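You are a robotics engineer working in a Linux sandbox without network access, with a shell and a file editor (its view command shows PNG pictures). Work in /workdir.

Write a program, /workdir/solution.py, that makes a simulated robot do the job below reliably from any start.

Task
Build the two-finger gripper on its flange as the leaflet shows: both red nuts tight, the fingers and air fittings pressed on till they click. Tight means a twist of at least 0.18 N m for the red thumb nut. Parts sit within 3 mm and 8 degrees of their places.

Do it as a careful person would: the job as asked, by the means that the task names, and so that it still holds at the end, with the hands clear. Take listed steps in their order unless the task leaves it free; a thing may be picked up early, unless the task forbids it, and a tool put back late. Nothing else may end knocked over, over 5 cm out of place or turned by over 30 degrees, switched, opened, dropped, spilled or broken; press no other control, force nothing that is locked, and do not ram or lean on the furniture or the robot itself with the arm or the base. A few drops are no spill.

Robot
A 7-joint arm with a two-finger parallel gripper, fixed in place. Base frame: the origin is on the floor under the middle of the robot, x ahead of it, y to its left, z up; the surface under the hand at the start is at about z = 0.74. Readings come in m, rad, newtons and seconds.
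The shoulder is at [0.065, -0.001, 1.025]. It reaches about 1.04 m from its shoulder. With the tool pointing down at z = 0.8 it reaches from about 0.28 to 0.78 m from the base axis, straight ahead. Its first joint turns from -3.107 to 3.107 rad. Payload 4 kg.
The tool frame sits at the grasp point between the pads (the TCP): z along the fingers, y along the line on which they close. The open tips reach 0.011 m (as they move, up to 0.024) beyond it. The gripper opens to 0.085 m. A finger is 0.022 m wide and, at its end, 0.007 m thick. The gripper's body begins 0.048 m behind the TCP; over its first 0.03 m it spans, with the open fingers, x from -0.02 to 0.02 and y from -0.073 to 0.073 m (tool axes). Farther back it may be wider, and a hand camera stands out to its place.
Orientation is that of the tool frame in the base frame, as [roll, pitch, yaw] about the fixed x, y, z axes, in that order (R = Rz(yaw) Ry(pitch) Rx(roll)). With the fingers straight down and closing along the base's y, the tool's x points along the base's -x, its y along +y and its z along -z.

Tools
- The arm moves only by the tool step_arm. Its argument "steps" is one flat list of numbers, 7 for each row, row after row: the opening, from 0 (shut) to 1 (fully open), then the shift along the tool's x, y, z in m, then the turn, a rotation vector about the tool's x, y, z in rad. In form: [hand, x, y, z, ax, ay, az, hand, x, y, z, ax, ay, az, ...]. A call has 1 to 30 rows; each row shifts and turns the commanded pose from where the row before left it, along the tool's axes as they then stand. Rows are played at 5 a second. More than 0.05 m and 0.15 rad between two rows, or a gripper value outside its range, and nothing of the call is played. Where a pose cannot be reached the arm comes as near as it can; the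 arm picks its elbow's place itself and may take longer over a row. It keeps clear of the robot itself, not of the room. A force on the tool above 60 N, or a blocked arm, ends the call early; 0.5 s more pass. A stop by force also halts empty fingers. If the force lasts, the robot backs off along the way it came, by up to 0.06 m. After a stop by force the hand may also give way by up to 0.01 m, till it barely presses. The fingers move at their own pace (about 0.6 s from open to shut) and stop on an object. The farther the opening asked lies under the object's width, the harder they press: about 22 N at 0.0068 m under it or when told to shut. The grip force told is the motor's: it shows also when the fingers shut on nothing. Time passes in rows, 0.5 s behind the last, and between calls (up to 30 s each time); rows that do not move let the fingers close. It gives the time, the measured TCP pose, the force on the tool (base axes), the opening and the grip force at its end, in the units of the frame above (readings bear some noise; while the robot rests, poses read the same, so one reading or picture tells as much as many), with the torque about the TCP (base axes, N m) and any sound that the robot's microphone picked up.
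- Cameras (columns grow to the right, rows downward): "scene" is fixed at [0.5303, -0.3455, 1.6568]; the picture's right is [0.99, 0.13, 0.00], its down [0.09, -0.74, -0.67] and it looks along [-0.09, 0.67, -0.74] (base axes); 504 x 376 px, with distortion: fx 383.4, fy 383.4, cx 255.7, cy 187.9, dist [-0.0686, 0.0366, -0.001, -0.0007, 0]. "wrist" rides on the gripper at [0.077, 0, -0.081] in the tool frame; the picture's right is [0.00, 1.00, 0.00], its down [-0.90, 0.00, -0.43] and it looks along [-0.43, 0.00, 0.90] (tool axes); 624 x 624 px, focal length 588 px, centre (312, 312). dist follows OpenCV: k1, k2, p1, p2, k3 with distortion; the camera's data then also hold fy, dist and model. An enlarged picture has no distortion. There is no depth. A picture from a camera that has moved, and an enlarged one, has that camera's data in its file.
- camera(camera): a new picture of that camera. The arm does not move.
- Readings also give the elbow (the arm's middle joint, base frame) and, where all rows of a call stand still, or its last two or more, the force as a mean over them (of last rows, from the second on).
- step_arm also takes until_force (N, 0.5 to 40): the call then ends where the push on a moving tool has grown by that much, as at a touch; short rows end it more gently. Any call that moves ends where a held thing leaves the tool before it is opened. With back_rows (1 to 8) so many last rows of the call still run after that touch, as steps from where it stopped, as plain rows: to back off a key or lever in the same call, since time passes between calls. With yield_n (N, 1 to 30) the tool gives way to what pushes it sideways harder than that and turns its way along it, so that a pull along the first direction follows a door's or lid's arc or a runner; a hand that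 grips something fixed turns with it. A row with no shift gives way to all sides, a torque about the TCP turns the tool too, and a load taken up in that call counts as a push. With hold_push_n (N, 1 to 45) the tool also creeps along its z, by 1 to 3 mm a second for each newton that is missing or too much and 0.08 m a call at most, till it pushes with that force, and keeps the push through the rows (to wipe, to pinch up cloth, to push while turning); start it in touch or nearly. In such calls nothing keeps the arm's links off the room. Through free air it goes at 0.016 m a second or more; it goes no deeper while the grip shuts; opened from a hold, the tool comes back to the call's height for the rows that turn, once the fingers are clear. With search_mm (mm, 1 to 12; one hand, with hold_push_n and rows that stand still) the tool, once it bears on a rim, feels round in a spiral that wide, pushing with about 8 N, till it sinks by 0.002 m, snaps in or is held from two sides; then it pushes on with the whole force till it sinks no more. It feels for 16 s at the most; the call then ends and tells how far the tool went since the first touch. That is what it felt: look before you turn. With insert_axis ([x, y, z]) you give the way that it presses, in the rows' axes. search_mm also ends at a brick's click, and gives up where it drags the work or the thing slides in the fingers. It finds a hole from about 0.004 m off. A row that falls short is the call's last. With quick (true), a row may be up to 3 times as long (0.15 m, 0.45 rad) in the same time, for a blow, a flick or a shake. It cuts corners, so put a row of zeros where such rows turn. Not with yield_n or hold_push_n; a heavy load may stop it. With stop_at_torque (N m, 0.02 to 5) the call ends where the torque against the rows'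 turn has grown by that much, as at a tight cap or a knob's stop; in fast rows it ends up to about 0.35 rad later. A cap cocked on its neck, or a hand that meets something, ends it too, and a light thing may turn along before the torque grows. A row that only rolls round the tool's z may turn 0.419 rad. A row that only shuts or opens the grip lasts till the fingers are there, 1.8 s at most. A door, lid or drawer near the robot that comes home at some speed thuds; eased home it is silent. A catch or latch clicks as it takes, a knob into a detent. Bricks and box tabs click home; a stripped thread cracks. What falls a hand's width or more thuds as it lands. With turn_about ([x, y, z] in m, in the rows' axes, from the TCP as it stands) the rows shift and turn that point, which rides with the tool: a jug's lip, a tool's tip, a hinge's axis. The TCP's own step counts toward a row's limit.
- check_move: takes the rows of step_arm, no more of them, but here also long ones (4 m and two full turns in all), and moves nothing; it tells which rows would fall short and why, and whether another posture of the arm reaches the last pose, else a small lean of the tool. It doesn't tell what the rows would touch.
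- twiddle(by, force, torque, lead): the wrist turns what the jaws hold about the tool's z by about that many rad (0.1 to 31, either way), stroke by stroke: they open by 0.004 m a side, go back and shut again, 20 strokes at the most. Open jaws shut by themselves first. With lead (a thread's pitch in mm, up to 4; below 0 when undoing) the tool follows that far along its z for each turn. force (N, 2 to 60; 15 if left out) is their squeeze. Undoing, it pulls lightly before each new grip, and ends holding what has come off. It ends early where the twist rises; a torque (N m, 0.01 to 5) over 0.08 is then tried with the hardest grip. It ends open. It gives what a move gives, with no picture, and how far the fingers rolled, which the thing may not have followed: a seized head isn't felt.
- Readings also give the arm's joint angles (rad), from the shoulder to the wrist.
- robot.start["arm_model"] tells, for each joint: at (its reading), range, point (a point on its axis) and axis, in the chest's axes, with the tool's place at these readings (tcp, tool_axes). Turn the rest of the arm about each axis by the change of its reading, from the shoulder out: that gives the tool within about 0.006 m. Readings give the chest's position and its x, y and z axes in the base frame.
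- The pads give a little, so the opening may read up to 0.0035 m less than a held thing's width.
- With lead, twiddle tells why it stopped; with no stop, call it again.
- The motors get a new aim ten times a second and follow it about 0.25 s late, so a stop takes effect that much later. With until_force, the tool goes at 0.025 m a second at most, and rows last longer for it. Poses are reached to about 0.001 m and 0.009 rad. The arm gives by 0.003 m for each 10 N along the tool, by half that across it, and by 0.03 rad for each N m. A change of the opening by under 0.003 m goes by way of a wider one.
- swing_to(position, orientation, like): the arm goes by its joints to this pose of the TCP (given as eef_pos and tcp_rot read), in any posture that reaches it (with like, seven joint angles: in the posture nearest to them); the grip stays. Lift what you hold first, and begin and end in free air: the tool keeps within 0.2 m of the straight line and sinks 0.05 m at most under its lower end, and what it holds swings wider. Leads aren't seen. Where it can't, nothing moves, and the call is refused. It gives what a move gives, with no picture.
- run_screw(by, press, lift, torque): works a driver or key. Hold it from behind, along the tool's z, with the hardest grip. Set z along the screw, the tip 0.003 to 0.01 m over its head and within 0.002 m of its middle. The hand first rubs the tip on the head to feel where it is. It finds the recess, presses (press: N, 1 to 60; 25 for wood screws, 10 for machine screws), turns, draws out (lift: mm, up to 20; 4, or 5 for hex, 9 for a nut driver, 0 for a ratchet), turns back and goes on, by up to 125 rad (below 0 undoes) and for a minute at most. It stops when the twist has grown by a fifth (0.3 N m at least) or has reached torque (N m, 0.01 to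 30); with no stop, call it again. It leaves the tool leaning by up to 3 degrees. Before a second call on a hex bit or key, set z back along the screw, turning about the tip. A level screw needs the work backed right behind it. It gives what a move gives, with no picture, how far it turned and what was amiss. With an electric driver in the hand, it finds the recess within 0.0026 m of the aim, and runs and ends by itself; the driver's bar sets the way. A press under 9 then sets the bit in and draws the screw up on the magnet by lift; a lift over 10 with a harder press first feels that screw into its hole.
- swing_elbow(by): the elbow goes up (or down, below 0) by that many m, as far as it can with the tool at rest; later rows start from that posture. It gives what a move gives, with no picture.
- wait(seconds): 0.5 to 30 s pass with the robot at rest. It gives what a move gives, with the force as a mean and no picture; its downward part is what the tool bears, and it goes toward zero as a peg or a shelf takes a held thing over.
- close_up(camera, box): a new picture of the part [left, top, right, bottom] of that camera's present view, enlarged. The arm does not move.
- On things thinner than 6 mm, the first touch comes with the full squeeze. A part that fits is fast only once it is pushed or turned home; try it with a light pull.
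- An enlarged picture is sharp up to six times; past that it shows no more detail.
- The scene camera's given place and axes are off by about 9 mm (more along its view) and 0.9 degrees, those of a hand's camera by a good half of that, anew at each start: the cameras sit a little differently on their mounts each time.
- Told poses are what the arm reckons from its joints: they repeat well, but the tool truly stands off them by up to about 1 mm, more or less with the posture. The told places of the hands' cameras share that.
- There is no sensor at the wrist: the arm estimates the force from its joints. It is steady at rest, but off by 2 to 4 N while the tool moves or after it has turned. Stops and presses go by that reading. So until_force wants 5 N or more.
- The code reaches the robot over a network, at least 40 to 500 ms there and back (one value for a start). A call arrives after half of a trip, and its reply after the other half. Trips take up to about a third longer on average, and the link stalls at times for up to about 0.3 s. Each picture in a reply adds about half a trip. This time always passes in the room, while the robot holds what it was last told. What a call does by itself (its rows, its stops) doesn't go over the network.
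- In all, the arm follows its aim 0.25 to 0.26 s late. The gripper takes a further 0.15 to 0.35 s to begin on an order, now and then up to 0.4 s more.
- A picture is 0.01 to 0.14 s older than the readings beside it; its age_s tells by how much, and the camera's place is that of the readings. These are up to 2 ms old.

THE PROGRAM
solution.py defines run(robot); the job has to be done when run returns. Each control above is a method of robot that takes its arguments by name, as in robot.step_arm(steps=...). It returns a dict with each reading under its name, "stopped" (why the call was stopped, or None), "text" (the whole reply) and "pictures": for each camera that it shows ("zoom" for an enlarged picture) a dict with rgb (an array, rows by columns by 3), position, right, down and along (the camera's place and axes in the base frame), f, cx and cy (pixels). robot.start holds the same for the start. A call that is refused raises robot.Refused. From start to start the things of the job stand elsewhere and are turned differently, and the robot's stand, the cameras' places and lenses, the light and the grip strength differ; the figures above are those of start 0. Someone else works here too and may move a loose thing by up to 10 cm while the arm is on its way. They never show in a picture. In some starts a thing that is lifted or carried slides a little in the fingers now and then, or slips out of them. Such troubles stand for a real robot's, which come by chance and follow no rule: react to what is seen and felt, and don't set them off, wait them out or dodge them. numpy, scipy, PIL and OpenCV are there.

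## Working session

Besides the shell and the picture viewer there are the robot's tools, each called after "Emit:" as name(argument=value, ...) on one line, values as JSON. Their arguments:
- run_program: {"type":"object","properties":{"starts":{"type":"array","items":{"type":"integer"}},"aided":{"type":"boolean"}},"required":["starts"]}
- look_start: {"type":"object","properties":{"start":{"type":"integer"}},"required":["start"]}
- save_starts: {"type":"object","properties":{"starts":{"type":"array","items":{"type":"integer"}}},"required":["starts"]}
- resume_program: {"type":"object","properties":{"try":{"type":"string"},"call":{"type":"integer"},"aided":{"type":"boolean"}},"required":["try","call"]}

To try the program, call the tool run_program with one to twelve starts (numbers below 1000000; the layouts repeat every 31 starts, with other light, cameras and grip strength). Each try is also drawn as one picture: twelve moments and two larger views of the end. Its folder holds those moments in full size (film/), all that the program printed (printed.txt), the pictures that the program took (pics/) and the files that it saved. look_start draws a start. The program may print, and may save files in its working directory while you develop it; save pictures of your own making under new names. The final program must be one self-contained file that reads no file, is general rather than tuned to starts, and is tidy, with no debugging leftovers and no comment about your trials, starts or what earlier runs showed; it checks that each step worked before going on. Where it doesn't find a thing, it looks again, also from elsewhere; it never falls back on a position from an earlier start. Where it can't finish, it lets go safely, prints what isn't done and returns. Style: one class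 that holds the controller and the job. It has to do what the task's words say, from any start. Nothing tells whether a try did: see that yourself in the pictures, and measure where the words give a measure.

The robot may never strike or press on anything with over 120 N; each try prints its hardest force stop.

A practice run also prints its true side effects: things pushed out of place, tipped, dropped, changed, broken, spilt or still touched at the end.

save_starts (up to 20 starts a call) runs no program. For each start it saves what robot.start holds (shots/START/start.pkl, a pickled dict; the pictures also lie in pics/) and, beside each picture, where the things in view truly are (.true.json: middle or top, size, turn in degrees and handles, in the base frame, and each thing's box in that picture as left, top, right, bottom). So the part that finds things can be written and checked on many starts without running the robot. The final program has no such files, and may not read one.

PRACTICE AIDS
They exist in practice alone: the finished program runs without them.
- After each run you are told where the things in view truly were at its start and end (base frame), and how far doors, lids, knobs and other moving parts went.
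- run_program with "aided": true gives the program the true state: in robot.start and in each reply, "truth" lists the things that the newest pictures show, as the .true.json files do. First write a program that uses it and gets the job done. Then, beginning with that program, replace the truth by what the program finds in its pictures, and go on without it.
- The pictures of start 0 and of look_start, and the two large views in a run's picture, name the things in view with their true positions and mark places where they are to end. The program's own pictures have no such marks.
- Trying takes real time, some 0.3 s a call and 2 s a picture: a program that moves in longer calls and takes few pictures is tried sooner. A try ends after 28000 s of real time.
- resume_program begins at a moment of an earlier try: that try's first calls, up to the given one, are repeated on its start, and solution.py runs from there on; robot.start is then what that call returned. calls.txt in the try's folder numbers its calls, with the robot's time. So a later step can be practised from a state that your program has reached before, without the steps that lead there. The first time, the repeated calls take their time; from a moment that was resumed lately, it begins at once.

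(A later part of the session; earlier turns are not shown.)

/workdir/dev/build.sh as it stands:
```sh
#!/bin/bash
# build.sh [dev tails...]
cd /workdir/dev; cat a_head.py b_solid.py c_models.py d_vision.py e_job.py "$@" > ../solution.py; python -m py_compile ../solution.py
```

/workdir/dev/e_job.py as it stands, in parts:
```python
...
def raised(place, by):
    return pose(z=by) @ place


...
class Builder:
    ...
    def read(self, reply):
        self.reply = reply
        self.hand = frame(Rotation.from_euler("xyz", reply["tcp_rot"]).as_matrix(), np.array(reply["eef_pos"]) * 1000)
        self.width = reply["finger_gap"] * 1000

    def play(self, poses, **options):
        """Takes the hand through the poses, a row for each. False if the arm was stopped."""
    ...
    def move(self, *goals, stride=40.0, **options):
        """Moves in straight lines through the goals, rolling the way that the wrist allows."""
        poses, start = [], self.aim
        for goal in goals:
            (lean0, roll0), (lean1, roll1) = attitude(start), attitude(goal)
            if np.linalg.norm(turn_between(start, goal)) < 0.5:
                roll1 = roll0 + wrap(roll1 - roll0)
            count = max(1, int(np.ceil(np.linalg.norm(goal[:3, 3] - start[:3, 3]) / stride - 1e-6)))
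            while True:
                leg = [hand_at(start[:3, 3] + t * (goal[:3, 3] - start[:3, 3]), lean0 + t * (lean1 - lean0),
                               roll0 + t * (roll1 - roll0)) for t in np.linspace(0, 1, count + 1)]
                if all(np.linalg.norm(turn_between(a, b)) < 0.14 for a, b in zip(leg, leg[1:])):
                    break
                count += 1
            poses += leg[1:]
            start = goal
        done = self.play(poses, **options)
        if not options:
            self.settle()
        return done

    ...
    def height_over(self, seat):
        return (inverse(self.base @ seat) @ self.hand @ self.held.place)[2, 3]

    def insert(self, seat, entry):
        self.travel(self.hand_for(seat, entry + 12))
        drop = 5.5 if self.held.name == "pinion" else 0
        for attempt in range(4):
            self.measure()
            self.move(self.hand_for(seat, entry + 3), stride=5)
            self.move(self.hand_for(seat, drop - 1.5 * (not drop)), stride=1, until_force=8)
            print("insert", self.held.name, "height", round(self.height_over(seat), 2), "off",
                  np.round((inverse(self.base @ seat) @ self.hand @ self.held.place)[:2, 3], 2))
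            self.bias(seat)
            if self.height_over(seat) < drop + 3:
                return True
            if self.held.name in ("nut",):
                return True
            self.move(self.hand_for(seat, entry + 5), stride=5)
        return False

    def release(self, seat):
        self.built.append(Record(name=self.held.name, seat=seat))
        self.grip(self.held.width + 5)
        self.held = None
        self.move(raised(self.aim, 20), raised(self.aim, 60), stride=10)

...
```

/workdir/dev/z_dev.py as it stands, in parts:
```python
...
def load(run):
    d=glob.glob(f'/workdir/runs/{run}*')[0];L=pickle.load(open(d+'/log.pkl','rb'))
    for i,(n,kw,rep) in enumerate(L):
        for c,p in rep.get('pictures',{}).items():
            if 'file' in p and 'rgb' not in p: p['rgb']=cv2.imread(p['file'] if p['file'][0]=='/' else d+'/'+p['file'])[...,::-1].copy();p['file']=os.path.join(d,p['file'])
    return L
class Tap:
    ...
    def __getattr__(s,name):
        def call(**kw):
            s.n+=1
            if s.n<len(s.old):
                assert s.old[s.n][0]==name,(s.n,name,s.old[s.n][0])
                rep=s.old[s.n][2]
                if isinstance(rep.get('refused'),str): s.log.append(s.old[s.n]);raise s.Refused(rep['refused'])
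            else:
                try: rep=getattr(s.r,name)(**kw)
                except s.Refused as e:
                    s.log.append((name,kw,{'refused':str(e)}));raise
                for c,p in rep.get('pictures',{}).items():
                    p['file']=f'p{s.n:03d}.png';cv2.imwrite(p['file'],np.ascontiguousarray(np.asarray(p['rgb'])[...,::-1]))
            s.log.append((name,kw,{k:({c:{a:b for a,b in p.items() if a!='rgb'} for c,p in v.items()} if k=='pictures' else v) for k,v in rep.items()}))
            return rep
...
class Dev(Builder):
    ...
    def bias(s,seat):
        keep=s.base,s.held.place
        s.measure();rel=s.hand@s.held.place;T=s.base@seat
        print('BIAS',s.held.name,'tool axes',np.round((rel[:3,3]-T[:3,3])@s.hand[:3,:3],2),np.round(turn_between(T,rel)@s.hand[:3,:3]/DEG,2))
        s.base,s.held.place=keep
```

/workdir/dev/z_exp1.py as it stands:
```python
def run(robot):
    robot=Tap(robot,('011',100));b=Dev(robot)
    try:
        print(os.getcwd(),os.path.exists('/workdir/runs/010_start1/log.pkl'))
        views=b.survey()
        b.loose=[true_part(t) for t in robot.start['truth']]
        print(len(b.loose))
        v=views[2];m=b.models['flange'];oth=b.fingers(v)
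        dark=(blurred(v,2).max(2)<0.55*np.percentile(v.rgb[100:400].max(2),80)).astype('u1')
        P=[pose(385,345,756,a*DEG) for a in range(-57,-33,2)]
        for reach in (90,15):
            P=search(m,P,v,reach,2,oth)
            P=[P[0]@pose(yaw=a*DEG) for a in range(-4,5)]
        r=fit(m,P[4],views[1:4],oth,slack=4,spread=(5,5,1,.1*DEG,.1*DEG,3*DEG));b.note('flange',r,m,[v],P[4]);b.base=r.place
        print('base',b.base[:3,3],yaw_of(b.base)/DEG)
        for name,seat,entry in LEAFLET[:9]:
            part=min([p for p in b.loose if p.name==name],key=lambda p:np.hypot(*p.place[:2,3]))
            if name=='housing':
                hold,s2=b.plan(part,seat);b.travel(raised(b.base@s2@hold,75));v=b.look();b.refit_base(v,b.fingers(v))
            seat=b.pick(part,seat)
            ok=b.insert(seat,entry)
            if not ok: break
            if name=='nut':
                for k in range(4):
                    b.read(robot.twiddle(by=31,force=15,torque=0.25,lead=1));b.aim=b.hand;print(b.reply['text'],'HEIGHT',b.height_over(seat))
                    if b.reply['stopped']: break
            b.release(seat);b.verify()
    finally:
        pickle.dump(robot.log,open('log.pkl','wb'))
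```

View /tmp/m.png

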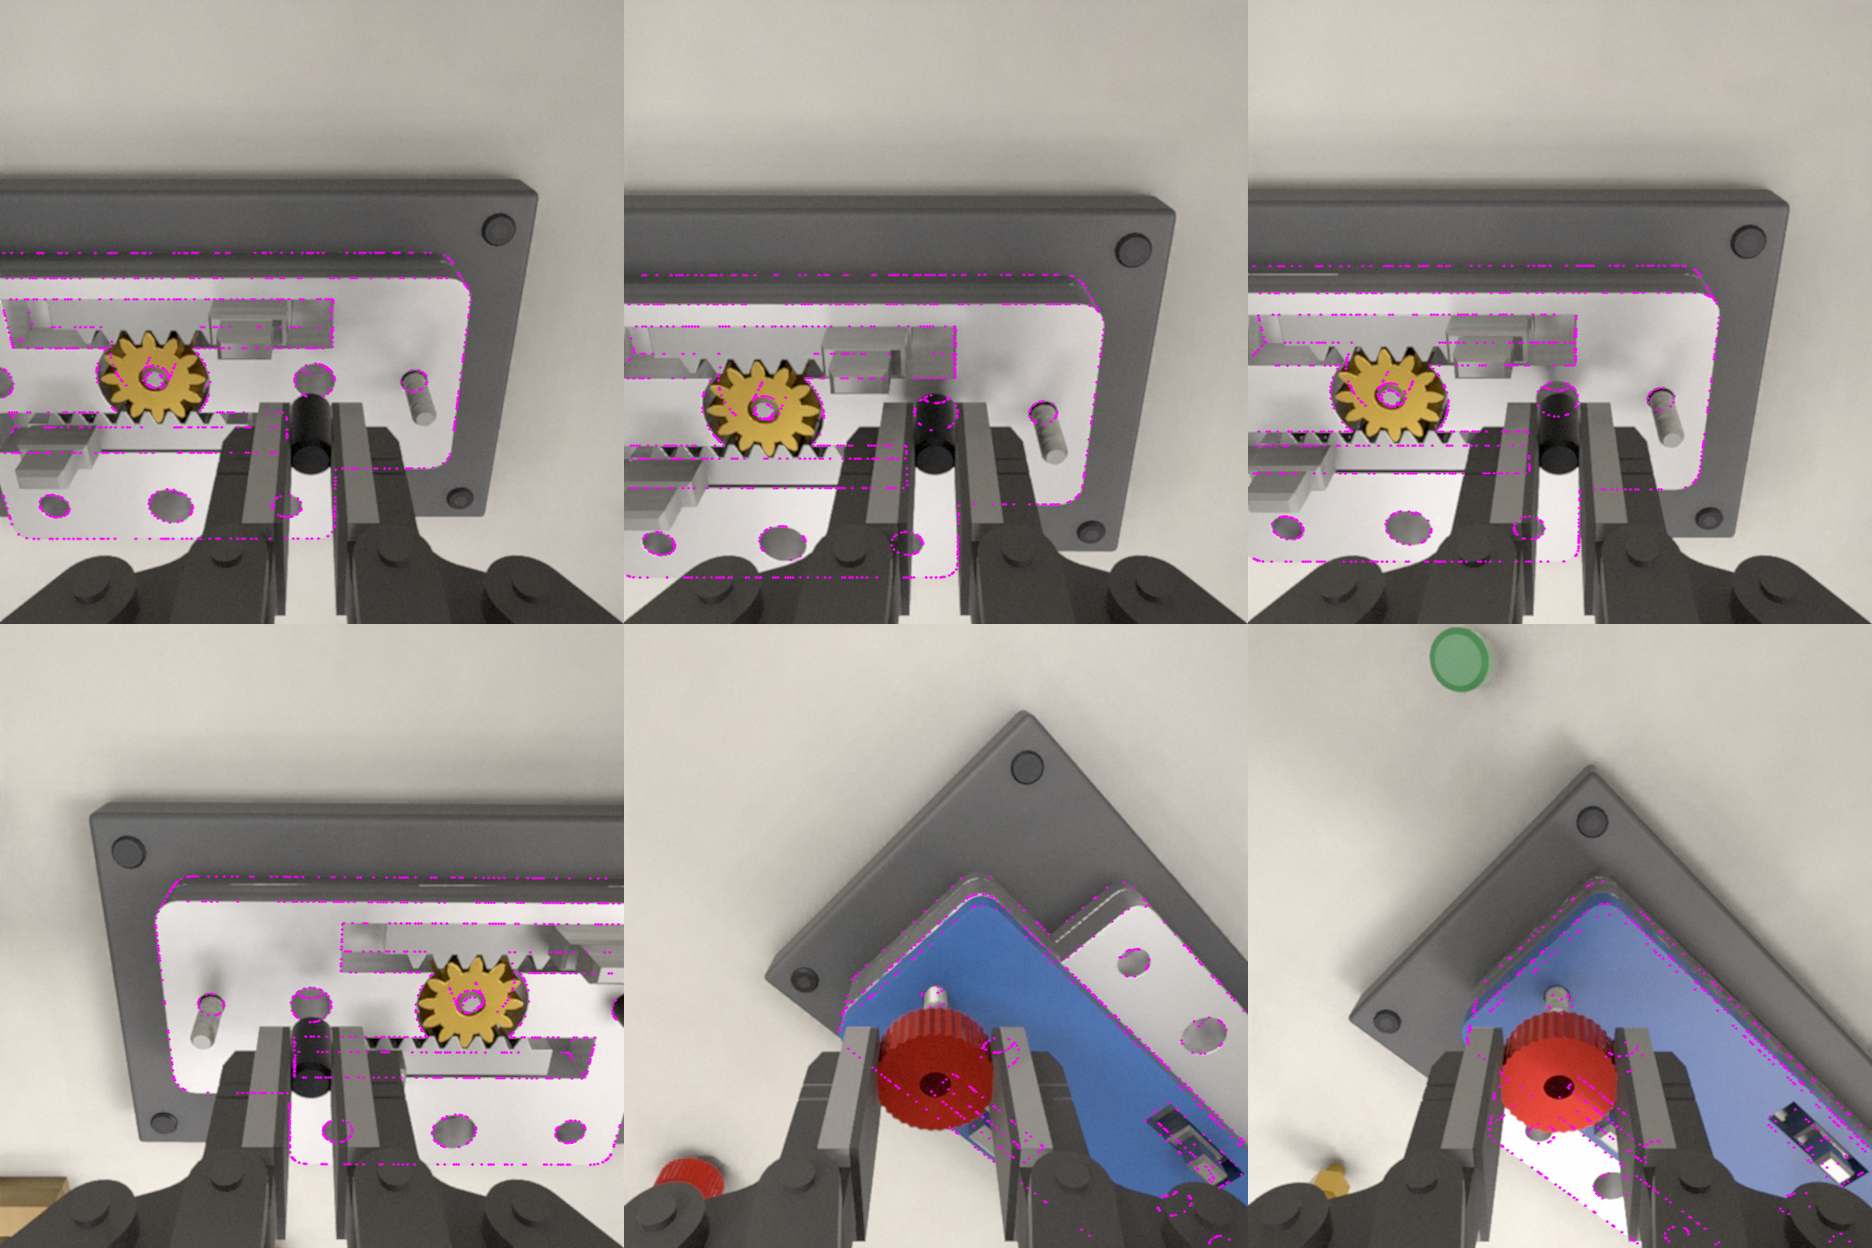

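```bash
cd /workdir/dev; python - <<'E'
s=open('e_job.py').read()
s=s.replace('''        done = self.play(poses, **options)
''','''        done = self.play(poses + [start] * (0 if options else 2), **options)
''')
open('e_job.py','w').write(s)
s=open('z_dev.py').read()
s=s.replace('''            s.n+=1
            if s.n<len(s.old):
''','''            if s.n+1<len(s.old):
                if name=='step_arm' and s.old[s.n+1][0]!=name: return [r for _,_,r in s.old[:s.n+1] if 'eef_pos' in r][-1]
                while name!='step_arm' and s.old[s.n+1][0]=='step_arm' and s.n+2<len(s.old): s.n+=1;s.log.append(s.old[s.n])
            s.n+=1
            if s.n<len(s.old):
''')
open('z_dev.py','w').write(s)
s=open('z_exp1.py').read()
s=s.replace("('011',100)","('012',198)").replace("LEAFLET[:9]","LEAFLET")
s=s.replace("            b.release(seat)","""            if name in ('finger','fitting','tip','sensor'):
                for F in ((12,20,30) if name in ('finger','fitting') else (12,)):
                    b.move(raised(b.aim,1));b.move(raised(b.aim,-15),stride=1,until_force=F);print('PRESS',F,b.height_over(seat),b.reply['text'].split('\\n')[-2:]);
                b.bias(seat)
            b.release(seat)""").replace("if not ok: break","if not ok and name not in ('finger','fitting'): break")
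open('z_exp1.py','w').write(s)
E
sed -i 's/if self.held.name in ("nut",):/if self.held.name in ("nut", "finger", "fitting") and self.height_over(seat) < entry - 2:/' e_job.py
./build.sh z_dev.py z_exp1.py; mkdir -p /tmp/w; cd /tmp/w; python - <<'E' | tail -5
import sys;sys.path.insert(0,'/workdir');import solution as S
class R:
    Refused=KeyError
    def __getattr__(s,n): raise SystemExit('live '+n)
S.run(R())
E
```

```text
    #195 play 8 {} err [ 0.1 -0.4  0.2] [0. 0. 0.] F [2.0, 1.6, -4.0] gap 31.1 j [  23   55 -109] roll -116 
    #196 play 1 {} err [-0.1 -0.2 -0.1] [0. 0. 0.] F [2.1, 1.8, -3.5] gap 85.1 j [  23   55 -109] roll -116 
#197 base: score 0.98 n 502 d [ 0.13 -0.25  0.06] [-0.02  0.02 -0.1 ] doubt [0.05 0.06 0.15]
#198 seated nut: score 0.76 n 500 d [-0.3  -0.08 -1.19] [-0.18 -0.21  0.  ] doubt [0.07 0.03 0.15]
plan finger 11.7 rolls -56 93live step_arm
```

Emit:
resume_program(try="012_start1", call=198)

```text
start 1: the program ran to its end; ended at 1014 s after 177 calls; force stops 0; side effects: none; picture: runs/014_start1/film.png
truly, at the start (base frame, m): gripper housing middle [0.165, 0.577, 0.749], turned -64.0 degrees; brass pinion middle [0.648, 0.087, 0.746], turned -7.0 degrees; gripper cover middle [0.612, 0.291, 0.744], turned -59.0 degrees; toothed rack middle [0.321, 0.231, 0.755], turned -58.0 degrees; dowel pin middle [0.253, 0.473, 0.75], turned -91.0 degrees; finger tip middle [0.593, 0.099, 0.749], turned 35.0 degrees; toothed rack middle [0.336, 0.56, 0.755], turned 169.0 degrees; dowel pin middle [0.03, 0.435, 0.75], turned -21.0 degrees; finger tip middle [0.451, 0.064, 0.749], turned 164.0 degrees; jaw sensor middle [0.296, 0.495, 0.757], turned 140.0 degrees; snap-on finger middle [0.366, 0.129, 0.764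], turned 144.0 degrees; red thumb nut middle [0.439, 0.182, 0.747], turned 74.0 degrees; air fitting middle [0.227, 0.308, 0.754], turned -102.0 degrees; snap-on finger middle [0.496, 0.13, 0.764], turned 69.0 degrees; red thumb nut middle [0.512, 0.427, 0.747], turned -96.0 degrees; air fitting middle [0.095, 0.404, 0.754], turned 153.0 degrees
truly, at the end (base frame, m): gripper housing middle [0.356, 0.356, 0.765], turned -45.0 degrees; gripper cover middle [0.366, 0.366, 0.778], turned -45.0 degrees; toothed rack middle [0.382, 0.374, 0.777], turned -45.0 degrees; dowel pin middle [0.336, 0.396, 0.772], turned -104.0 degrees; finger tip middle [0.347, 0.385, 0.83], turned -44.0 degrees; toothed rack middle [0.35, 0.359, 0.777], turned 135.0 degrees; dowel pin middle [0.395, 0.336, 0.772], turned -59.0 degrees; finger tip middle [0.384, 0.347, 0.83], turned -46.0 degrees; jaw sensor middle [0.335, 0.336, 0.779], turned 121.0 degrees; snap-on finger middle [0.391, 0.354, 0.807], turned -45.0 degrees; red thumb nut middle [0.414, 0.317, 0.789], turned -77.0 degrees; air fitting middle [0.359, 0.312, 0.78], turned -105.0 degrees; snap-on finger middle [0.341, 0.378, 0.807], turned 136.0 degrees; red thumb nut middle [0.317, 0.414, 0.789], turned -77.0 degrees; air fitting middle [0.311, 0.36, 0.78], turned 135.0 degrees; parts block middle [0.115, 0.447, 0.747], turned -45.0 degrees
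9 52 -6] roll 6 
    #357 play 7 {'until_force': 10} err [-0.1  0.1 -0.5] [ 0.   0.1 -0.1] F [1.9, 1.0, 1.2] gap 22.9 j [-9 49 -6] roll 6 
    #358 play 1 {} err [-0.1  0.2 -0. ] [0.  0.1 0.1] F [1.6, 0.8, 1.3] gap 13.1 j [-9 49 -6] roll 6 
gripped sensor 13.1 of 13.1 29.1
    #359 play 4 {} err [ 0.2  0.  -0.4] [ 0.   0.1 -0.1] F [0.0, 1.9, -0.8] gap 13.1 j [-9 51 -6] roll 6 
    #360 play 10 {} err [ 0.6 -0.5  0.5] [-0.1 -0.1  0.1] F [1.0, 0.8, -0.1] gap 13.1 j [-5 41 -9] roll 0 
#362 held sensor: score 0.76 n 722 d [-0.5   0.04  1.19] [-0.07 -0.74  0.  ] doubt [0.08 0.01 0.11]
#362 base: score 0.77 n 435 d [ 0.12 -0.05  0.03] [ 0.01 -0.04 -0.02] doubt [0.06 0.07 0.13]
    #363 play 4 {} err [-0.3  0.3 -0.5] [ 0.1  0.  -0.2] F [0.8, 2.2, 0.5] gap 13.1 j [ -5  38 -10] roll 0 
    #364 play 17 {'until_force': 8} err [-0.3  0.6  1.8] [0.  0.  0.2] F [0.2, -2.2, 5.7] gap 13.1 j [ -5  36 -10] roll 0 
insert sensor height 0.35 off [ 0.69 -0.06]
#366 held sensor: score 0.63 n 718 d [ 0.96  0.03 -0.79] [-0.11  1.01  0.  ] doubt [0.09 0.01 0.1 ]
#366 base: score 0.84 n 352 d [-0.45  0.26  0.32] [ 0.03 -0.02  0.01] doubt [0.04 0.05 0.11]
BIAS sensor tool axes [ 1.63 -0.08 -0.83] [-0.06  0.96 -0.22]
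    #367 play 3 {} err [-0.1  0.7  0.8] [ 0.1 -0.   0.2] F [0.3, -2.3, 5.3] gap 13.1 j [ -5  36 -10] roll 0 
    #368 play 15 {'until_force': 12} err [ 0.2  0.6 15.3] [0.  0.1 0.1] F [-1.3, 0.5, 1.6] gap 13.1 j [ -5  36 -10] roll 0 stopped in row 8: the force on the tool 
PRESS 12 0.34752403223442485 ['chest axes: [[1.0, 0.0, 0.0], [0.0, 1.0, 0.0], [0.0, 0.0, 1.0]]', "stopped in row 8: the force on the tool changed by as much as was asked; the commanded pose now lies on the row's line, as far along as the tool got"]
#370 held sensor: score 0.66 n 718 d [ 0.67  0.05 -0.88] [-0.21 -0.44 -0.  ] doubt [0.09 0.01 0.1 ]
#370 base: score 0.88 n 355 d [-0.42  0.33  0.44] [ 0.04 -0.04  0.04] doubt [0.05 0.06 0.12]
BIAS sensor tool axes [ 1.39 -0.12 -0.8 ] [-0.03 -0.51 -0.19]
    #371 play 1 {} err [-0.3  0.1  0.3] [0.1 0.1 0.1] F [-0.1, 0.4, -0.5] gap 18.0 j [ -5  36 -10] roll 0 
    #372 play 8 {} err [ 0.1  0.1 -0.1] [0.1 0.1 0.1] F [-0.1, 1.0, -2.4] gap 18.0 j [-6 46 -9] roll 0 
    #373 play 1 {} err [-0.1  0.  -0.2] [-0.1  0.   0. ] F [-0.1, 1.4, -1.8] gap 85.1 j [-6 46 -9] roll 0 
#374 base: score 0.85 n 438 d [-0.32  0.41  0.11] [ 0.01  0.01 -0.01] doubt [0.06 0.06 0.14]
#375 seated sensor: score 0.93 n 558 d [-0.06  0.67  1.3 ] [ 0.04 -0.03  0.  ] doubt [0.01 0.07 0.12]
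```

```bash
cd /workdir; cut -c1-260 runs/014*/printed.txt | grep -v "play . {} " | sed -n '/^#198/,$p' | grep -v -e ^chest -e ^elbow
```

```text
#198 seated nut: score 0.76 n 500 d [-0.3  -0.08 -1.19] [-0.18 -0.21  0.  ] doubt [0.07 0.03 0.15]
plan finger 11.7 rolls -56 93
    #199 play 12 {} err [-1.1 -0.3 -0.4] [0.1 0.1 0. ] F [3.2, 1.5, -2.5] gap 85.1 j [ 17  35 -48] roll -56 
#201 loose finger: score 0.88 n 1278 d [-1.05 -0.29 -0.58] [-0.01  0.1  -0.5 ] doubt [0.05 0.03 0.11]
plan finger 11.7 rolls -57 93
    #203 play 7 {'until_force': 10} err [ 0.8 -0.8  0.6] [-0.   0.1 -0.2] F [-0.7, -1.1, 1.5] gap 25.6 j [ 12  24 -44] roll -57 
gripped finger 16.0 of 15.84 28.7
    #206 play 28 {} err [ 0.  -0.1  0.3] [ 0.2 -0.3  0. ] F [-4.2, 1.3, 2.1] gap 16.0 j [-27  50  70] roll 93 
#208 held finger: score 0.81 n 1060 d [ 0.04  0.   -0.2 ] [-0.09  0.03 -0.15] doubt [0.07 0.01 0.09]
#208 base: score 0.94 n 399 d [-0.27  0.31 -0.13] [-0.04 -0.02  0.03] doubt [0.04 0.05 0.12]
    #210 play 14 {'until_force': 8} err [0.8 0.3 1.3] [0.1 0.1 0.1] F [-0.4, -0.8, 4.1] gap 16.0 j [-26  47  69] roll 93 
insert finger height -0.25 off [0.23 0.8 ]
#212 held finger: score 0.78 n 1050 d [ 0.01 -0.02 -0.01] [0.04 0.02 0.  ] doubt [0.07 0.01 0.1 ]
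#212 base: score 0.96 n 355 d [0.38 0.32 0.16] [-0.05 -0.03 -0.01] doubt [0.04 0.05 0.1 ]
BIAS finger tool axes [-0.19  0.27  0.41] [-0.    0.21 -0.09]
    #214 play 15 {'until_force': 12} err [ 0.1  0.1 15.1] [0.1 0.1 0. ] F [0.0, -0.3, -0.6] gap 16.0 j [-26  47  69] roll 93 stopped in row 7: the force on the tool 
PRESS 12 -0.25443652649296666 ['chest axes: [[1.0, 0.0, 0.0], [0.0, 1.0, 0.0], [0.0, 0.0, 1.0]]', "stopped in row 7: the force on the tool changed by as much as was asked; the commanded pose now lies on the row's line, as far along as the tool got"]
    #216 play 15 {'until_force': 20} err [ 0.   0.3 14.4] [-0.  -0.2  0.1] F [-1.4, -0.2, 2.4] gap 16.0 j [-26  47  69] roll 93 stopped in row 11: the force on the tool
PRESS 20 -0.2518143087522162 ['chest axes: [[1.0, 0.0, 0.0], [0.0, 1.0, 0.0], [0.0, 0.0, 1.0]]', "stopped in row 11: the force on the tool changed by as much as was asked; the commanded pose now lies on the row's line, as far along as the tool got"]
    #218 play 15 {'until_force': 30} err [-0.   0.1 13.1] [ 0.1 -0.4  0. ] F [-4.5, -7.4, 25.1] gap 16.0 j [-25  47  69] roll 93 
PRESS 30 -1.4485942883472163 ['chest position: [-0.0004, -0.0005, 1.0249]', 'chest axes: [[1.0, 0.0, 0.0004], [0.0, 1.0, 0.0004], [-0.0004, -0.0004, 1.0]]']
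#220 held finger: score 0.80 n 1036 d [-0.08 -0.05 -1.08] [0.21 0.18 0.07] doubt [0.07 0.01 0.1 ]
#220 base: score 0.96 n 355 d [0.31 0.2  0.23] [-0.05 -0.01 -0.01] doubt [0.04 0.05 0.1 ]
BIAS finger tool axes [-0.01  0.3   0.57] [-0.2   0.18 -0.13]
#224 base: score 0.96 n 475 d [0.41 0.12 0.11] [-0.05  0.02 -0.09] doubt [0.05 0.06 0.14]
#225 seated finger: score 0.80 n 1228 d [0.36 0.37 0.03] [-0.22  1.69  0.1 ] doubt [0.07 0.01 0.13]
plan finger 11.8 rolls -35 -3
    #226 play 24 {} err [-0.9 -1.1  0.7] [-0.1 -0.1 -0.2] F [6.1, 1.5, -3.5] gap 84.8 j [ 13  47 -28] roll -35 
#228 loose finger: score 0.85 n 1130 d [-0.91 -0.07 -0.47] [-0.03  0.18  0.22] doubt [0.06 0.03 0.13]
plan finger 11.8 rolls -35 -3
    #230 play 7 {'until_force': 10} err [-0.5  0.  -0.3] [-0.2 -0.2  0.1] F [-1.3, -1.3, 0.5] gap 25.9 j [ 11  37 -27] roll -35 
gripped finger 16.0 of 15.84 29.2
    #233 play 14 {} err [-1.1 -0.1  0.8] [ 0.   0.1 -0.2] F [-1.1, -1.3, 0.0] gap 16.0 j [ -5  48 -11] roll -3 
#235 held finger: score 0.79 n 822 d [-0.13  0.02 -0.03] [ 0.11 -0.19  0.13] doubt [0.08 0.03 0.12]
#235 base: score 0.87 n 449 d [-0.46 -0.29  0.05] [ 0.03 -0.03  0.01] doubt [0.07 0.07 0.14]
    #237 play 14 {'until_force': 8} err [0.3 0.3 1. ] [-0.2 -0.   0.2] F [1.3, -0.3, 3.1] gap 16.0 j [ -5  45 -12] roll -3 
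insert finger height -0.54 off [-0.07 -0.36]
#239 held finger: score 0.78 n 824 d [-0.08 -0.01  0.09] [-0.   -0.01  0.03] doubt [0.09 0.03 0.12]
#239 base: score 0.91 n 345 d [0.15 0.12 0.02] [ 0.05 -0.03 -0.05] doubt [0.06 0.07 0.11]
BIAS finger tool axes [0.08 0.02 0.67] [-0.14 -0.16 -0.18]
    #241 play 15 {'until_force': 12} err [ 0.5  0.6 14.4] [-0.  -0.   0.2] F [0.0, -1.1, 0.6] gap 16.0 j [ -5  45 -12] roll -2 stopped in row 8: the force on the tool 
PRESS 12 -1.039996777721683 ['chest axes: [[1.0, 0.0, 0.0], [0.0, 1.0, 0.0], [0.0, 0.0, 1.0]]', "stopped in row 8: the force on the tool changed by as much as was asked; the commanded pose now lies on the row's line, as far along as the tool got"]
    #243 play 15 {'until_force': 20} err [ 0.5  0.8 14.1] [-0.1 -0.   0.1] F [-0.2, 1.1, 1.2] gap 16.0 j [ -5  45 -12] roll -2 stopped in row 13: the force on the tool
PRESS 20 -1.339632773686489 ['chest axes: [[1.0, 0.0, 0.0], [0.0, 1.0, 0.0], [0.0, 0.0, 1.0]]', "stopped in row 13: the force on the tool changed by as much as was asked; the commanded pose now lies on the row's line, as far along as the tool got"]
    #245 play 15 {'until_force': 30} err [ 0.7  0.6 13.6] [ 0.1 -0.   0. ] F [-1.7, -4.9, 24.2] gap 16.0 j [ -5  44 -11] roll -2 
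PRESS 30 -2.1389512124575774 ['chest position: [-0.0003, -0.0005, 1.0249]', 'chest axes: [[1.0, 0.0, 0.0003], [0.0, 1.0, 0.0004], [-0.0003, -0.0004, 1.0]]']
#247 held finger: score 0.72 n 812 d [-1.99  0.12  0.8 ] [-0.38 -1.29  0.09] doubt [0.11 0.04 0.15]
#247 base: score 0.91 n 370 d [ 0.28 -0.08  0.05] [ 0.04 -0.04  0.07] doubt [0.06 0.07 0.12]
BIAS finger tool axes [-0.7   0.33  3.23] [-0.2  -1.04 -0.11]
#251 base: score 0.91 n 537 d [ 0.64  0.19 -0.19] [ 0.04 -0.07  0.06] doubt [0.07 0.07 0.15]
#252 seated finger: score 0.79 n 1130 d [ 0.05  0.07 -0.63] [-0.15 -0.1   0.6 ] doubt [0.01 0.07 0.13]
plan tip 11.9 rolls -24 93
    #253 play 13 {} err [-1.5 -1.   0.2] [-0.1  0.1 -0.2] F [1.2, -1.6, 0.5] gap 85.1 j [ 11  37 -17] roll -24 
#255 loose tip: score 1.00 n 394 d [-1.58 -0.3  -0.68] [0.03 0.18 0.17] doubt [0.03 0.01 0.06]
plan tip 11.9 rolls -24 93
    #257 play 7 {'until_force': 10} err [-0.1  0.4  0.5] [-0.1  0.1  0.1] F [0.6, -1.9, -2.6] gap 29.5 j [  8  27 -14] roll -24 
gripped tip 20.0 of 20.0 29.0
    #260 play 26 {} err [0.1 0.4 1.1] [ 0.  -0.  -0.3] F [-5.3, -1.2, -0.5] gap 20.0 j [-28  54  71] roll 93 
#262 held tip: score 0.93 n 308 d [-0.   -0.09 -0.13] [-1.13  0.2  -0.73] doubt [0.04 0.01 0.05]
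#262 base: score 0.95 n 418 d [-0.36 -0.01  0.25] [-0.05  0.01 -0.02] doubt [0.05 0.06 0.14]
    #264 play 17 {'until_force': 8} err [ 0.1 -0.1  2.1] [ 0.1  0.1 -0. ] F [1.7, 0.9, 3.2] gap 20.0 j [-27  52  69] roll 92 stopped in row 17: the force on the tool
insert tip height 0.64 off [0.12 0.01]
#266 held tip: score 0.93 n 308 d [ 0.06  0.01 -0.06] [-0.18 -0.02 -0.11] doubt [0.04 0.01 0.05]
#266 base: score 0.94 n 409 d [-0.13 -0.05  0.13] [-0.04  0.01 -0.02] doubt [0.04 0.06 0.12]
BIAS tip tool axes [-0.14  0.14 -0.58] [-0.22  0.12 -0.08]
    #268 play 15 {'until_force': 12} err [ 0.5  0.7 13.9] [ 0.4 -0.2  0.2] F [-0.5, 0.0, -0.3] gap 20.0 j [-27  52  69] roll 92 stopped in row 9: the force on the tool 
PRESS 12 0.4395486389609147 ['chest axes: [[1.0, 0.0, 0.0], [0.0, 1.0, 0.0], [0.0, 0.0, 1.0]]', "stopped in row 9: the force on the tool changed by as much as was asked; the commanded pose now lies on the row's line, as far along as the tool got"]
#270 held tip: score 0.93 n 308 d [ 0.07  0.   -0.07] [-0.22 -0.01 -0.1 ] doubt [0.04 0.01 0.05]
#270 base: score 0.95 n 365 d [ 0.05  0.33 -0.  ] [-0.01 -0.    0.12] doubt [0.04 0.05 0.12]
BIAS tip tool axes [ 0.42  0.42 -0.52] [-0.63  0.23 -0.1 ]
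#274 base: score 0.96 n 452 d [-0.15  0.14 -0.17] [-0.02  0.02  0.05] doubt [0.05 0.07 0.17]
#275 seated tip: score 1.00 n 394 d [ 0.29 -0.22  0.54] [ 0.01  0.2  -0.64] doubt [0.03 0.01 0.07]
plan tip 11.9 rolls 26 -93
    #276 play 17 {} err [ 0.6  0.8 -0.7] [0.1 0.1 0.4] F [4.4, -1.6, -4.4] gap 85.1 j [-2 53 24] roll 26 
#278 loose tip: score 1.00 n 394 d [-0.89 -0.19 -1.16] [-0.05  0.09  0.04] doubt [0.03 0.02 0.07]
plan tip 11.9 rolls 26 -93
    #280 play 7 {'until_force': 10} err [-0.3 -0.   0.4] [ 0.1 -0.  -0.3] F [-1.4, 1.7, 0.0] gap 29.5 j [-2 45 23] roll 25 
gripped tip 20.0 of 20.0 28.6
    #283 play 17 {} err [-0.2  0.3 -0.4] [-0.4  0.2  0.2] F [-2.4, 0.0, -0.3] gap 20.0 j [ 19  54 -87] roll -93 
#285 held tip: score 0.88 n 306 d [ 0.18  0.13 -0.65] [0.8  0.19 0.98] doubt [0.04 0.01 0.05]
#285 base: score 0.98 n 437 d [ 0.03 -0.46  0.03] [-0.03  0.   -0.1 ] doubt [0.06 0.05 0.14]
    #287 play 17 {'until_force': 8} err [0.6 1.2 1.9] [ 0.1 -0.  -0.1] F [-1.6, 0.8, 2.8] gap 20.0 j [ 17  51 -85] roll -92 
insert tip height 0.44 off [-0.46  1.29]
#289 held tip: score 0.87 n 306 d [ 0.08  0.02 -0.12] [ 0.15 -0.02  0.07] doubt [0.04 0.01 0.05]
#289 base: score 0.93 n 391 d [0.23 0.32 0.14] [-0.03 -0.04  0.08] doubt [0.05 0.04 0.12]
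BIAS tip tool axes [-0.24 -0.94 -0.45] [ 0.27 -0.15  0.22]
    #291 play 15 {'until_force': 12} err [ 0.1  0.4 15.5] [ 0.2 -0.2 -0. ] F [0.6, 0.5, 1.2] gap 20.0 j [ 18  50 -85] roll -92 stopped in row 8: the force on the tool 
PRESS 12 0.543845093243533 ['chest axes: [[1.0, 0.0, 0.0], [0.0, 1.0, 0.0], [0.0, 0.0, 1.0]]', "stopped in row 8: the force on the tool changed by as much as was asked; the commanded pose now lies on the row's line, as far along as the tool got"]
#293 held tip: score 0.87 n 306 d [ 0.08  0.02 -0.12] [ 0.13 -0.01  0.05] doubt [0.04 0.01 0.05]
#293 base: score 0.93 n 395 d [0.23 0.5  0.08] [-0.02 -0.03  0.08] doubt [0.05 0.04 0.12]
BIAS tip tool axes [-0.14 -0.79 -0.6 ] [ 0.48 -0.13  0.2 ]
#297 base: score 0.97 n 441 d [0.45 0.08 0.02] [0.   0.01 0.07] doubt [0.07 0.06 0.17]
#298 seated tip: score 1.00 n 394 d [-0.24  0.5   0.65] [-0.32 -0.06  0.6 ] doubt [0.03 0.01 0.06]
plan fitting 10.7 rolls -6 4
    #299 play 16 {} err [ 0.  -0.3 -0.3] [-0.1  0.  -0.2] F [3.3, -1.1, 1.1] gap 85.1 j [ -6  34 -18] roll -6 
#301 loose fitting: score 0.91 n 610 d [-0.71 -1.29 -0.94] [-0.13  0.07  0.28] doubt [0.04 0.05 0.13]
plan fitting 10.7 rolls -5 4
    #303 play 7 {'until_force': 10} err [-0.4  0.  -0.3] [-0.2  0.  -0.1] F [0.0, -0.5, -0.6] gap 23.6 j [ -4  22 -19] roll -5 
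gripped fitting 16.0 of 13.9 28.7
    #306 play 10 {} err [ 0.2 -0.3  0. ] [ 0.1 -0.2  0.2] F [-0.8, 0.3, -0.3] gap 16.0 j [-3 38 -3] roll 5 
#308 held fitting: score 0.65 n 684 d [ 0.09  0.02 -0.29] [-0.04 -0.19 -0.13] doubt [0.07 0.01 0.08]
#308 base: score 0.82 n 492 d [-0.7  -0.24 -0.28] [-0.01 -0.06  0.01] doubt [0.04 0.05 0.1 ]
    #310 play 13 {'until_force': 8} err [-0.1  0.3  1.4] [-0.  -0.  -0.2] F [-1.1, -1.7, 2.5] gap 16.0 j [-3 35 -4] roll 4 
insert fitting height -0.13 off [-0.25 -0.02]
#312 held fitting: score 0.19 n 688 d [-0.01  0.02  0.05] [ 0.03 -0.46 -0.24] doubt [0.3  0.03 0.39]
#312 base: score 0.89 n 439 d [0.13 0.56 0.34] [ 0.01 -0.04 -0.06] doubt [0.04 0.05 0.09]
BIAS fitting tool axes [-0.47  0.13  0.52] [-0.   -0.49 -0.07]
    #314 play 15 {'until_force': 12} err [-0.   0.1 15. ] [-0. -0.  0.] F [-0.3, 0.6, 0.2] gap 16.0 j [-3 35 -4] roll 4 stopped in row 8: the force on the tool 
PRESS 12 -0.2308560683794454 ['chest axes: [[1.0, 0.0, 0.0], [0.0, 1.0, 0.0], [0.0, 0.0, 1.0]]', "stopped in row 8: the force on the tool changed by as much as was asked; the commanded pose now lies on the row's line, as far along as the tool got"]
    #316 play 15 {'until_force': 20} err [ 0.2  0.6 12.6] [-0.  -0.  -0.1] F [-1.2, -0.3, 1.3] gap 16.0 j [-3 35 -4] roll 4 stopped in row 12: the force on the tool
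PRESS 20 -2.2314008871966564 ['chest axes: [[1.0, 0.0, 0.0], [0.0, 1.0, 0.0], [0.0, 0.0, 1.0]]', "stopped in row 12: the force on the tool changed by as much as was asked; the commanded pose now lies on the row's line, as far along as the tool got"]
    #318 play 15 {'until_force': 30} err [-0.2 -0.1 14. ] [0.  0.  0.2] F [0.0, -0.6, -0.7] gap 16.0 j [-3 35 -3] roll 4 stopped in row 15: the force on the tool
PRESS 30 -2.1311016169881327 ['chest axes: [[1.0, 0.0, 0.0], [0.0, 1.0, 0.0], [0.0, 0.0, 1.0]]', "stopped in row 15: the force on the tool changed by as much as was asked; the commanded pose now lies on the row's line, as far along as the tool got"]
#320 held fitting: score 0.18 n 650 d [ 1.31 -0.12  0.2 ] [ 0.1  -2.61 -0.37] doubt [0.35 0.05 0.46]
#320 base: score 0.81 n 435 d [-0.18  0.26  0.28] [ 0.04 -0.01 -0.08] doubt [0.04 0.06 0.1 ]
BIAS fitting tool axes [0.82 0.01 2.55] [ 0.1  -2.65 -0.74]
#324 base: score 0.94 n 563 d [ 0.2   0.2  -0.15] [ 0.   -0.02 -0.08] doubt [0.05 0.05 0.13]
#325 seated fitting: score 0.90 n 538 d [ 0.08 -0.06 -0.15] [-0.39  0.03  0.41] doubt [0.01 0.06 0.13]
plan fitting 10.6 rolls -14 -4
    #326 play 11 {} err [-0.1  0.2 -0.1] [ 0.3 -0.  -0.3] F [-1.4, 2.2, 2.3] gap 85.1 j [-10  39 -30] roll -14 
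#328 loose fitting: score 0.93 n 610 d [-0.65 -1.11 -0.94] [-0.12  0.04 -0.47] doubt [0.03 0.05 0.13]
plan fitting 10.6 rolls -14 -4
    #330 play 7 {'until_force': 10} err [-0.6 -0.2 -0.1] [-0.3 -0.1  0.2] F [-2.0, 1.2, -0.4] gap 23.9 j [ -8  29 -32] roll -14 
gripped fitting 16.0 of 13.9 28.7
    #333 play 12 {} err [ 0.2 -0.9 -1. ] [-0.2  0.  -0.2] F [0.3, 2.7, -1.5] gap 16.0 j [ -4  39 -13] roll -4 
#335 held fitting: score 0.66 n 680 d [-0.42  0.02  0.13] [ 0.12 -0.73  0.14] doubt [0.07 0.02 0.08]
#335 base: score 0.87 n 452 d [ 0.17 -0.    0.16] [0.06 0.01 0.05] doubt [0.06 0.05 0.11]
    #337 play 13 {'until_force': 8} err [-0.4 -0.2  1.5] [0.  0.1 0.1] F [-1.9, 1.0, 0.7] gap 16.0 j [ -3  35 -13] roll -4 stopped in row 13: the force on the tool
insert fitting height 0.03 off [0.38 0.28]
#339 held fitting: score 0.20 n 680 d [ 0.07  0.01 -0.02] [-0.09 -0.46 -0.29] doubt [0.32 0.04 0.39]
#339 base: score 0.83 n 410 d [-0.29  0.15  0.42] [ 0.08 -0.02 -0.02] doubt [0.05 0.04 0.09]
BIAS fitting tool axes [-0.41  0.17  0.35] [-0.06 -0.6  -0.41]
    #341 play 15 {'until_force': 12} err [-0.1 -0.1 14.6] [0.  0.  0.1] F [-0.6, -0.6, 0.4] gap 16.0 j [ -3  35 -13] roll -4 stopped in row 8: the force on the tool 
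PRESS 12 0.02955572469515033 ['chest axes: [[1.0, 0.0, 0.0], [0.0, 1.0, 0.0], [0.0, 0.0, 1.0]]', "stopped in row 8: the force on the tool changed by as much as was asked; the commanded pose now lies on the row's line, as far along as the tool got"]
    #343 play 15 {'until_force': 20} err [ 0.6  0.4 12. ] [0. 0. 0.] F [1.2, -1.0, -2.1] gap 16.0 j [ -4  35 -13] roll -4 stopped in row 15: the force on the tool
PRESS 20 -2.5725297085301335 ['chest axes: [[1.0, 0.0, 0.0], [0.0, 1.0, 0.0], [0.0, 0.0, 1.0]]', "stopped in row 15: the force on the tool changed by as much as was asked; the commanded pose now lies on the row's line, as far along as the tool got"]
    #345 play 15 {'until_force': 30} err [ 0.1  0.2 14.6] [0.  0.  0.1] F [-0.6, 0.0, 0.4] gap 16.0 j [ -4  35 -13] roll -4 stopped in row 15: the force on the tool
PRESS 30 -2.5721954706088894 ['heard: pop', "stopped in row 15: the force on the tool changed by as much as was asked; the commanded pose now lies on the row's line, as far along as the tool got"]
#347 held fitting: score 0.16 n 627 d [ 4.19 -0.13  0.3 ] [ 0.17 -0.92  0.1 ] doubt [0.32 0.06 0.45]
#347 base: score 0.89 n 390 d [-0.13  0.18  0.3 ] [ 0.03 -0.01  0.11] doubt [0.05 0.04 0.09]
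BIAS fitting tool axes [ 4.21 -0.2   3.16] [ 0.23 -1.01 -0.02]
#351 base: score 0.83 n 500 d [-0.09 -0.16 -0.06] [-0.01 -0.03  0.05] doubt [0.06 0.06 0.14]
#352 seated fitting: score 0.91 n 534 d [ 0.06 -0.06 -0.28] [-0.42  0.04  0.09] doubt [0.01 0.06 0.12]
plan sensor 12.0 rolls 6 0
#355 loose sensor: score 0.87 n 718 d [ 0.13 -0.03 -0.29] [-0.01  0.01  0.14] doubt [0.03 0.06 0.13]
plan sensor 12.0 rolls 6 0
    #357 play 7 {'until_force': 10} err [-0.1  0.1 -0.5] [ 0.   0.1 -0.1] F [1.9, 1.0, 1.2] gap 22.9 j [-9 49 -6] roll 6 
gripped sensor 13.1 of 13.1 29.1
    #360 play 10 {} err [ 0.6 -0.5  0.5] [-0.1 -0.1  0.1] F [1.0, 0.8, -0.1] gap 13.1 j [-5 41 -9] roll 0 
#362 held sensor: score 0.76 n 722 d [-0.5   0.04  1.19] [-0.07 -0.74  0.  ] doubt [0.08 0.01 0.11]
#362 base: score 0.77 n 435 d [ 0.12 -0.05  0.03] [ 0.01 -0.04 -0.02] doubt [0.06 0.07 0.13]
    #364 play 17 {'until_force': 8} err [-0.3  0.6  1.8] [0.  0.  0.2] F [0.2, -2.2, 5.7] gap 13.1 j [ -5  36 -10] roll 0 
insert sensor height 0.35 off [ 0.69 -0.06]
#366 held sensor: score 0.63 n 718 d [ 0.96  0.03 -0.79] [-0.11  1.01  0.  ] doubt [0.09 0.01 0.1 ]
#366 base: score 0.84 n 352 d [-0.45  0.26  0.32] [ 0.03 -0.02  0.01] doubt [0.04 0.05 0.11]
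BIAS sensor tool axes [ 1.63 -0.08 -0.83] [-0.06  0.96 -0.22]
    #368 play 15 {'until_force': 12} err [ 0.2  0.6 15.3] [0.  0.1 0.1] F [-1.3, 0.5, 1.6] gap 13.1 j [ -5  36 -10] roll 0 stopped in row 8: the force on the tool 
PRESS 12 0.34752403223442485 ['chest axes: [[1.0, 0.0, 0.0], [0.0, 1.0, 0.0], [0.0, 0.0, 1.0]]', "stopped in row 8: the force on the tool changed by as much as was asked; the commanded pose now lies on the row's line, as far along as the tool got"]
#370 held sensor: score 0.66 n 718 d [ 0.67  0.05 -0.88] [-0.21 -0.44 -0.  ] doubt [0.09 0.01 0.1 ]
#370 base: score 0.88 n 355 d [-0.42  0.33  0.44] [ 0.04 -0.04  0.04] doubt [0.05 0.06 0.12]
BIAS sensor tool axes [ 1.39 -0.12 -0.8 ] [-0.03 -0.51 -0.19]
#374 base: score 0.85 n 438 d [-0.32  0.41  0.11] [ 0.01  0.01 -0.01] doubt [0.06 0.06 0.14]
#375 seated sensor: score 0.93 n 558 d [-0.06  0.67  1.3 ] [ 0.04 -0.03  0.  ] doubt [0.01 0.07 0.12]
```

```bash
cd /workdir/dev; python - <<'E'
import pickle
L=pickle.load(open('/workdir/runs/014_start1/log.pkl','rb'))
keys=set()
for i,(n,kw,r) in enumerate(L):
    keys|=set(r)
    if 'heard' in r.get('text',''): print(i,n,{k:v for k,v in kw.items() if k!='steps'},repr(r.get('heard')),r['t'])
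print(keys)
print([(i,r['t']) for i,(n,kw,r) in enumerate(L) if 't' in r][::25])
E
ls /workdir/runs/014_start1/film
```

```text
210 step_arm {'until_force': 8} 'snap' 727.9
237 step_arm {'until_force': 8} 'snap' 778.3
310 step_arm {'until_force': 8} 'snap' 905.0
317 step_arm {} 'pop' 916.8
337 step_arm {'until_force': 8} 'snap' 951.6
345 step_arm {'until_force': 30} 'pop' 968.3
{'fingers rolled', 'heard', '2.90 times; it has an f, cx and cy of its own', 'truth', 'elbow', '6.00 times; it has an f, cx and cy of its own', 'stopped in row 9', 'arm_model', 'finger_force', '3.03 times; it has an f, cx and cy of its own', '1.92 times; it has an f, cx and cy of its own', '5.89 times; it has an f, cx and cy of its own', '4.66 times; it has an f, cx and cy of its own', '2.92 times; it has an f, cx and cy of its own', '4.24 times; it has an f, cx and cy of its own', 'stopped in row 15', 'ft_force', 'finger_gap', '4.22 times; it has an f, cx and cy of its own', 'stopped in row 7', 'stopped in row 12', 'pictures', '3.04 times; it has an f, cx and cy of its own', 'chest position', 'mean force', '4.19 times; it has an f, cx and cy of its own', '1.91 times; it has an f, cx and cy of its own', 't', '4.36 times; it has an f, cx and cy of its own', '4.16 times; it has an f, cx and cy of its own', '5.83 times; it has an f, cx and cy of its own', '4.87 times; it has an f, cx and cy of its own', '5.62 times; it has an f, cx and cy of its own', 'eef_pos', 'chest axes', 'stopped', '4.33 times; it has an f, cx and cy of its own', "joints allow a turn about the tool's z of", 'strokes', '2.69 times; it has an f, cx and cy of its own', 'joint angles', '4.30 times; it has an f, cx and cy of its own', '2.68 times; it has an f, cx and cy of its own', 'taken', '5.57 times; it has an f, cx and cy of its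 own', 'tcp_rot', '2.99 times; it has an f, cx and cy of its own', '4.27 times; it has an f, cx and cy of its own', 'stopped in row 8', 'ft_torque', 'stopped in row 17', '1.93 times; it has an f, cx and cy of its own', 'text', 'stopped in row 13', '5.47 times; it has an f, cx and cy of its own', 'stopped in row 11'}
[(0, 0.0), (43, 83.5), (86, 153.8), (131, 228.0), (170, 416.3), (209, 724.1), (248, 797.4), (291, 874.1), (332, 941.5), (373, 1012.3)]
00_176s.png
01_198s.png
02_222s.png
03_259s.png
04_292s.png
05_416s.png
06_509s.png
07_649s.png
08_728s.png
09_854s.png
10_948s.png
11_1014s.png
```

View /workdir/runs/014_start1/film.png

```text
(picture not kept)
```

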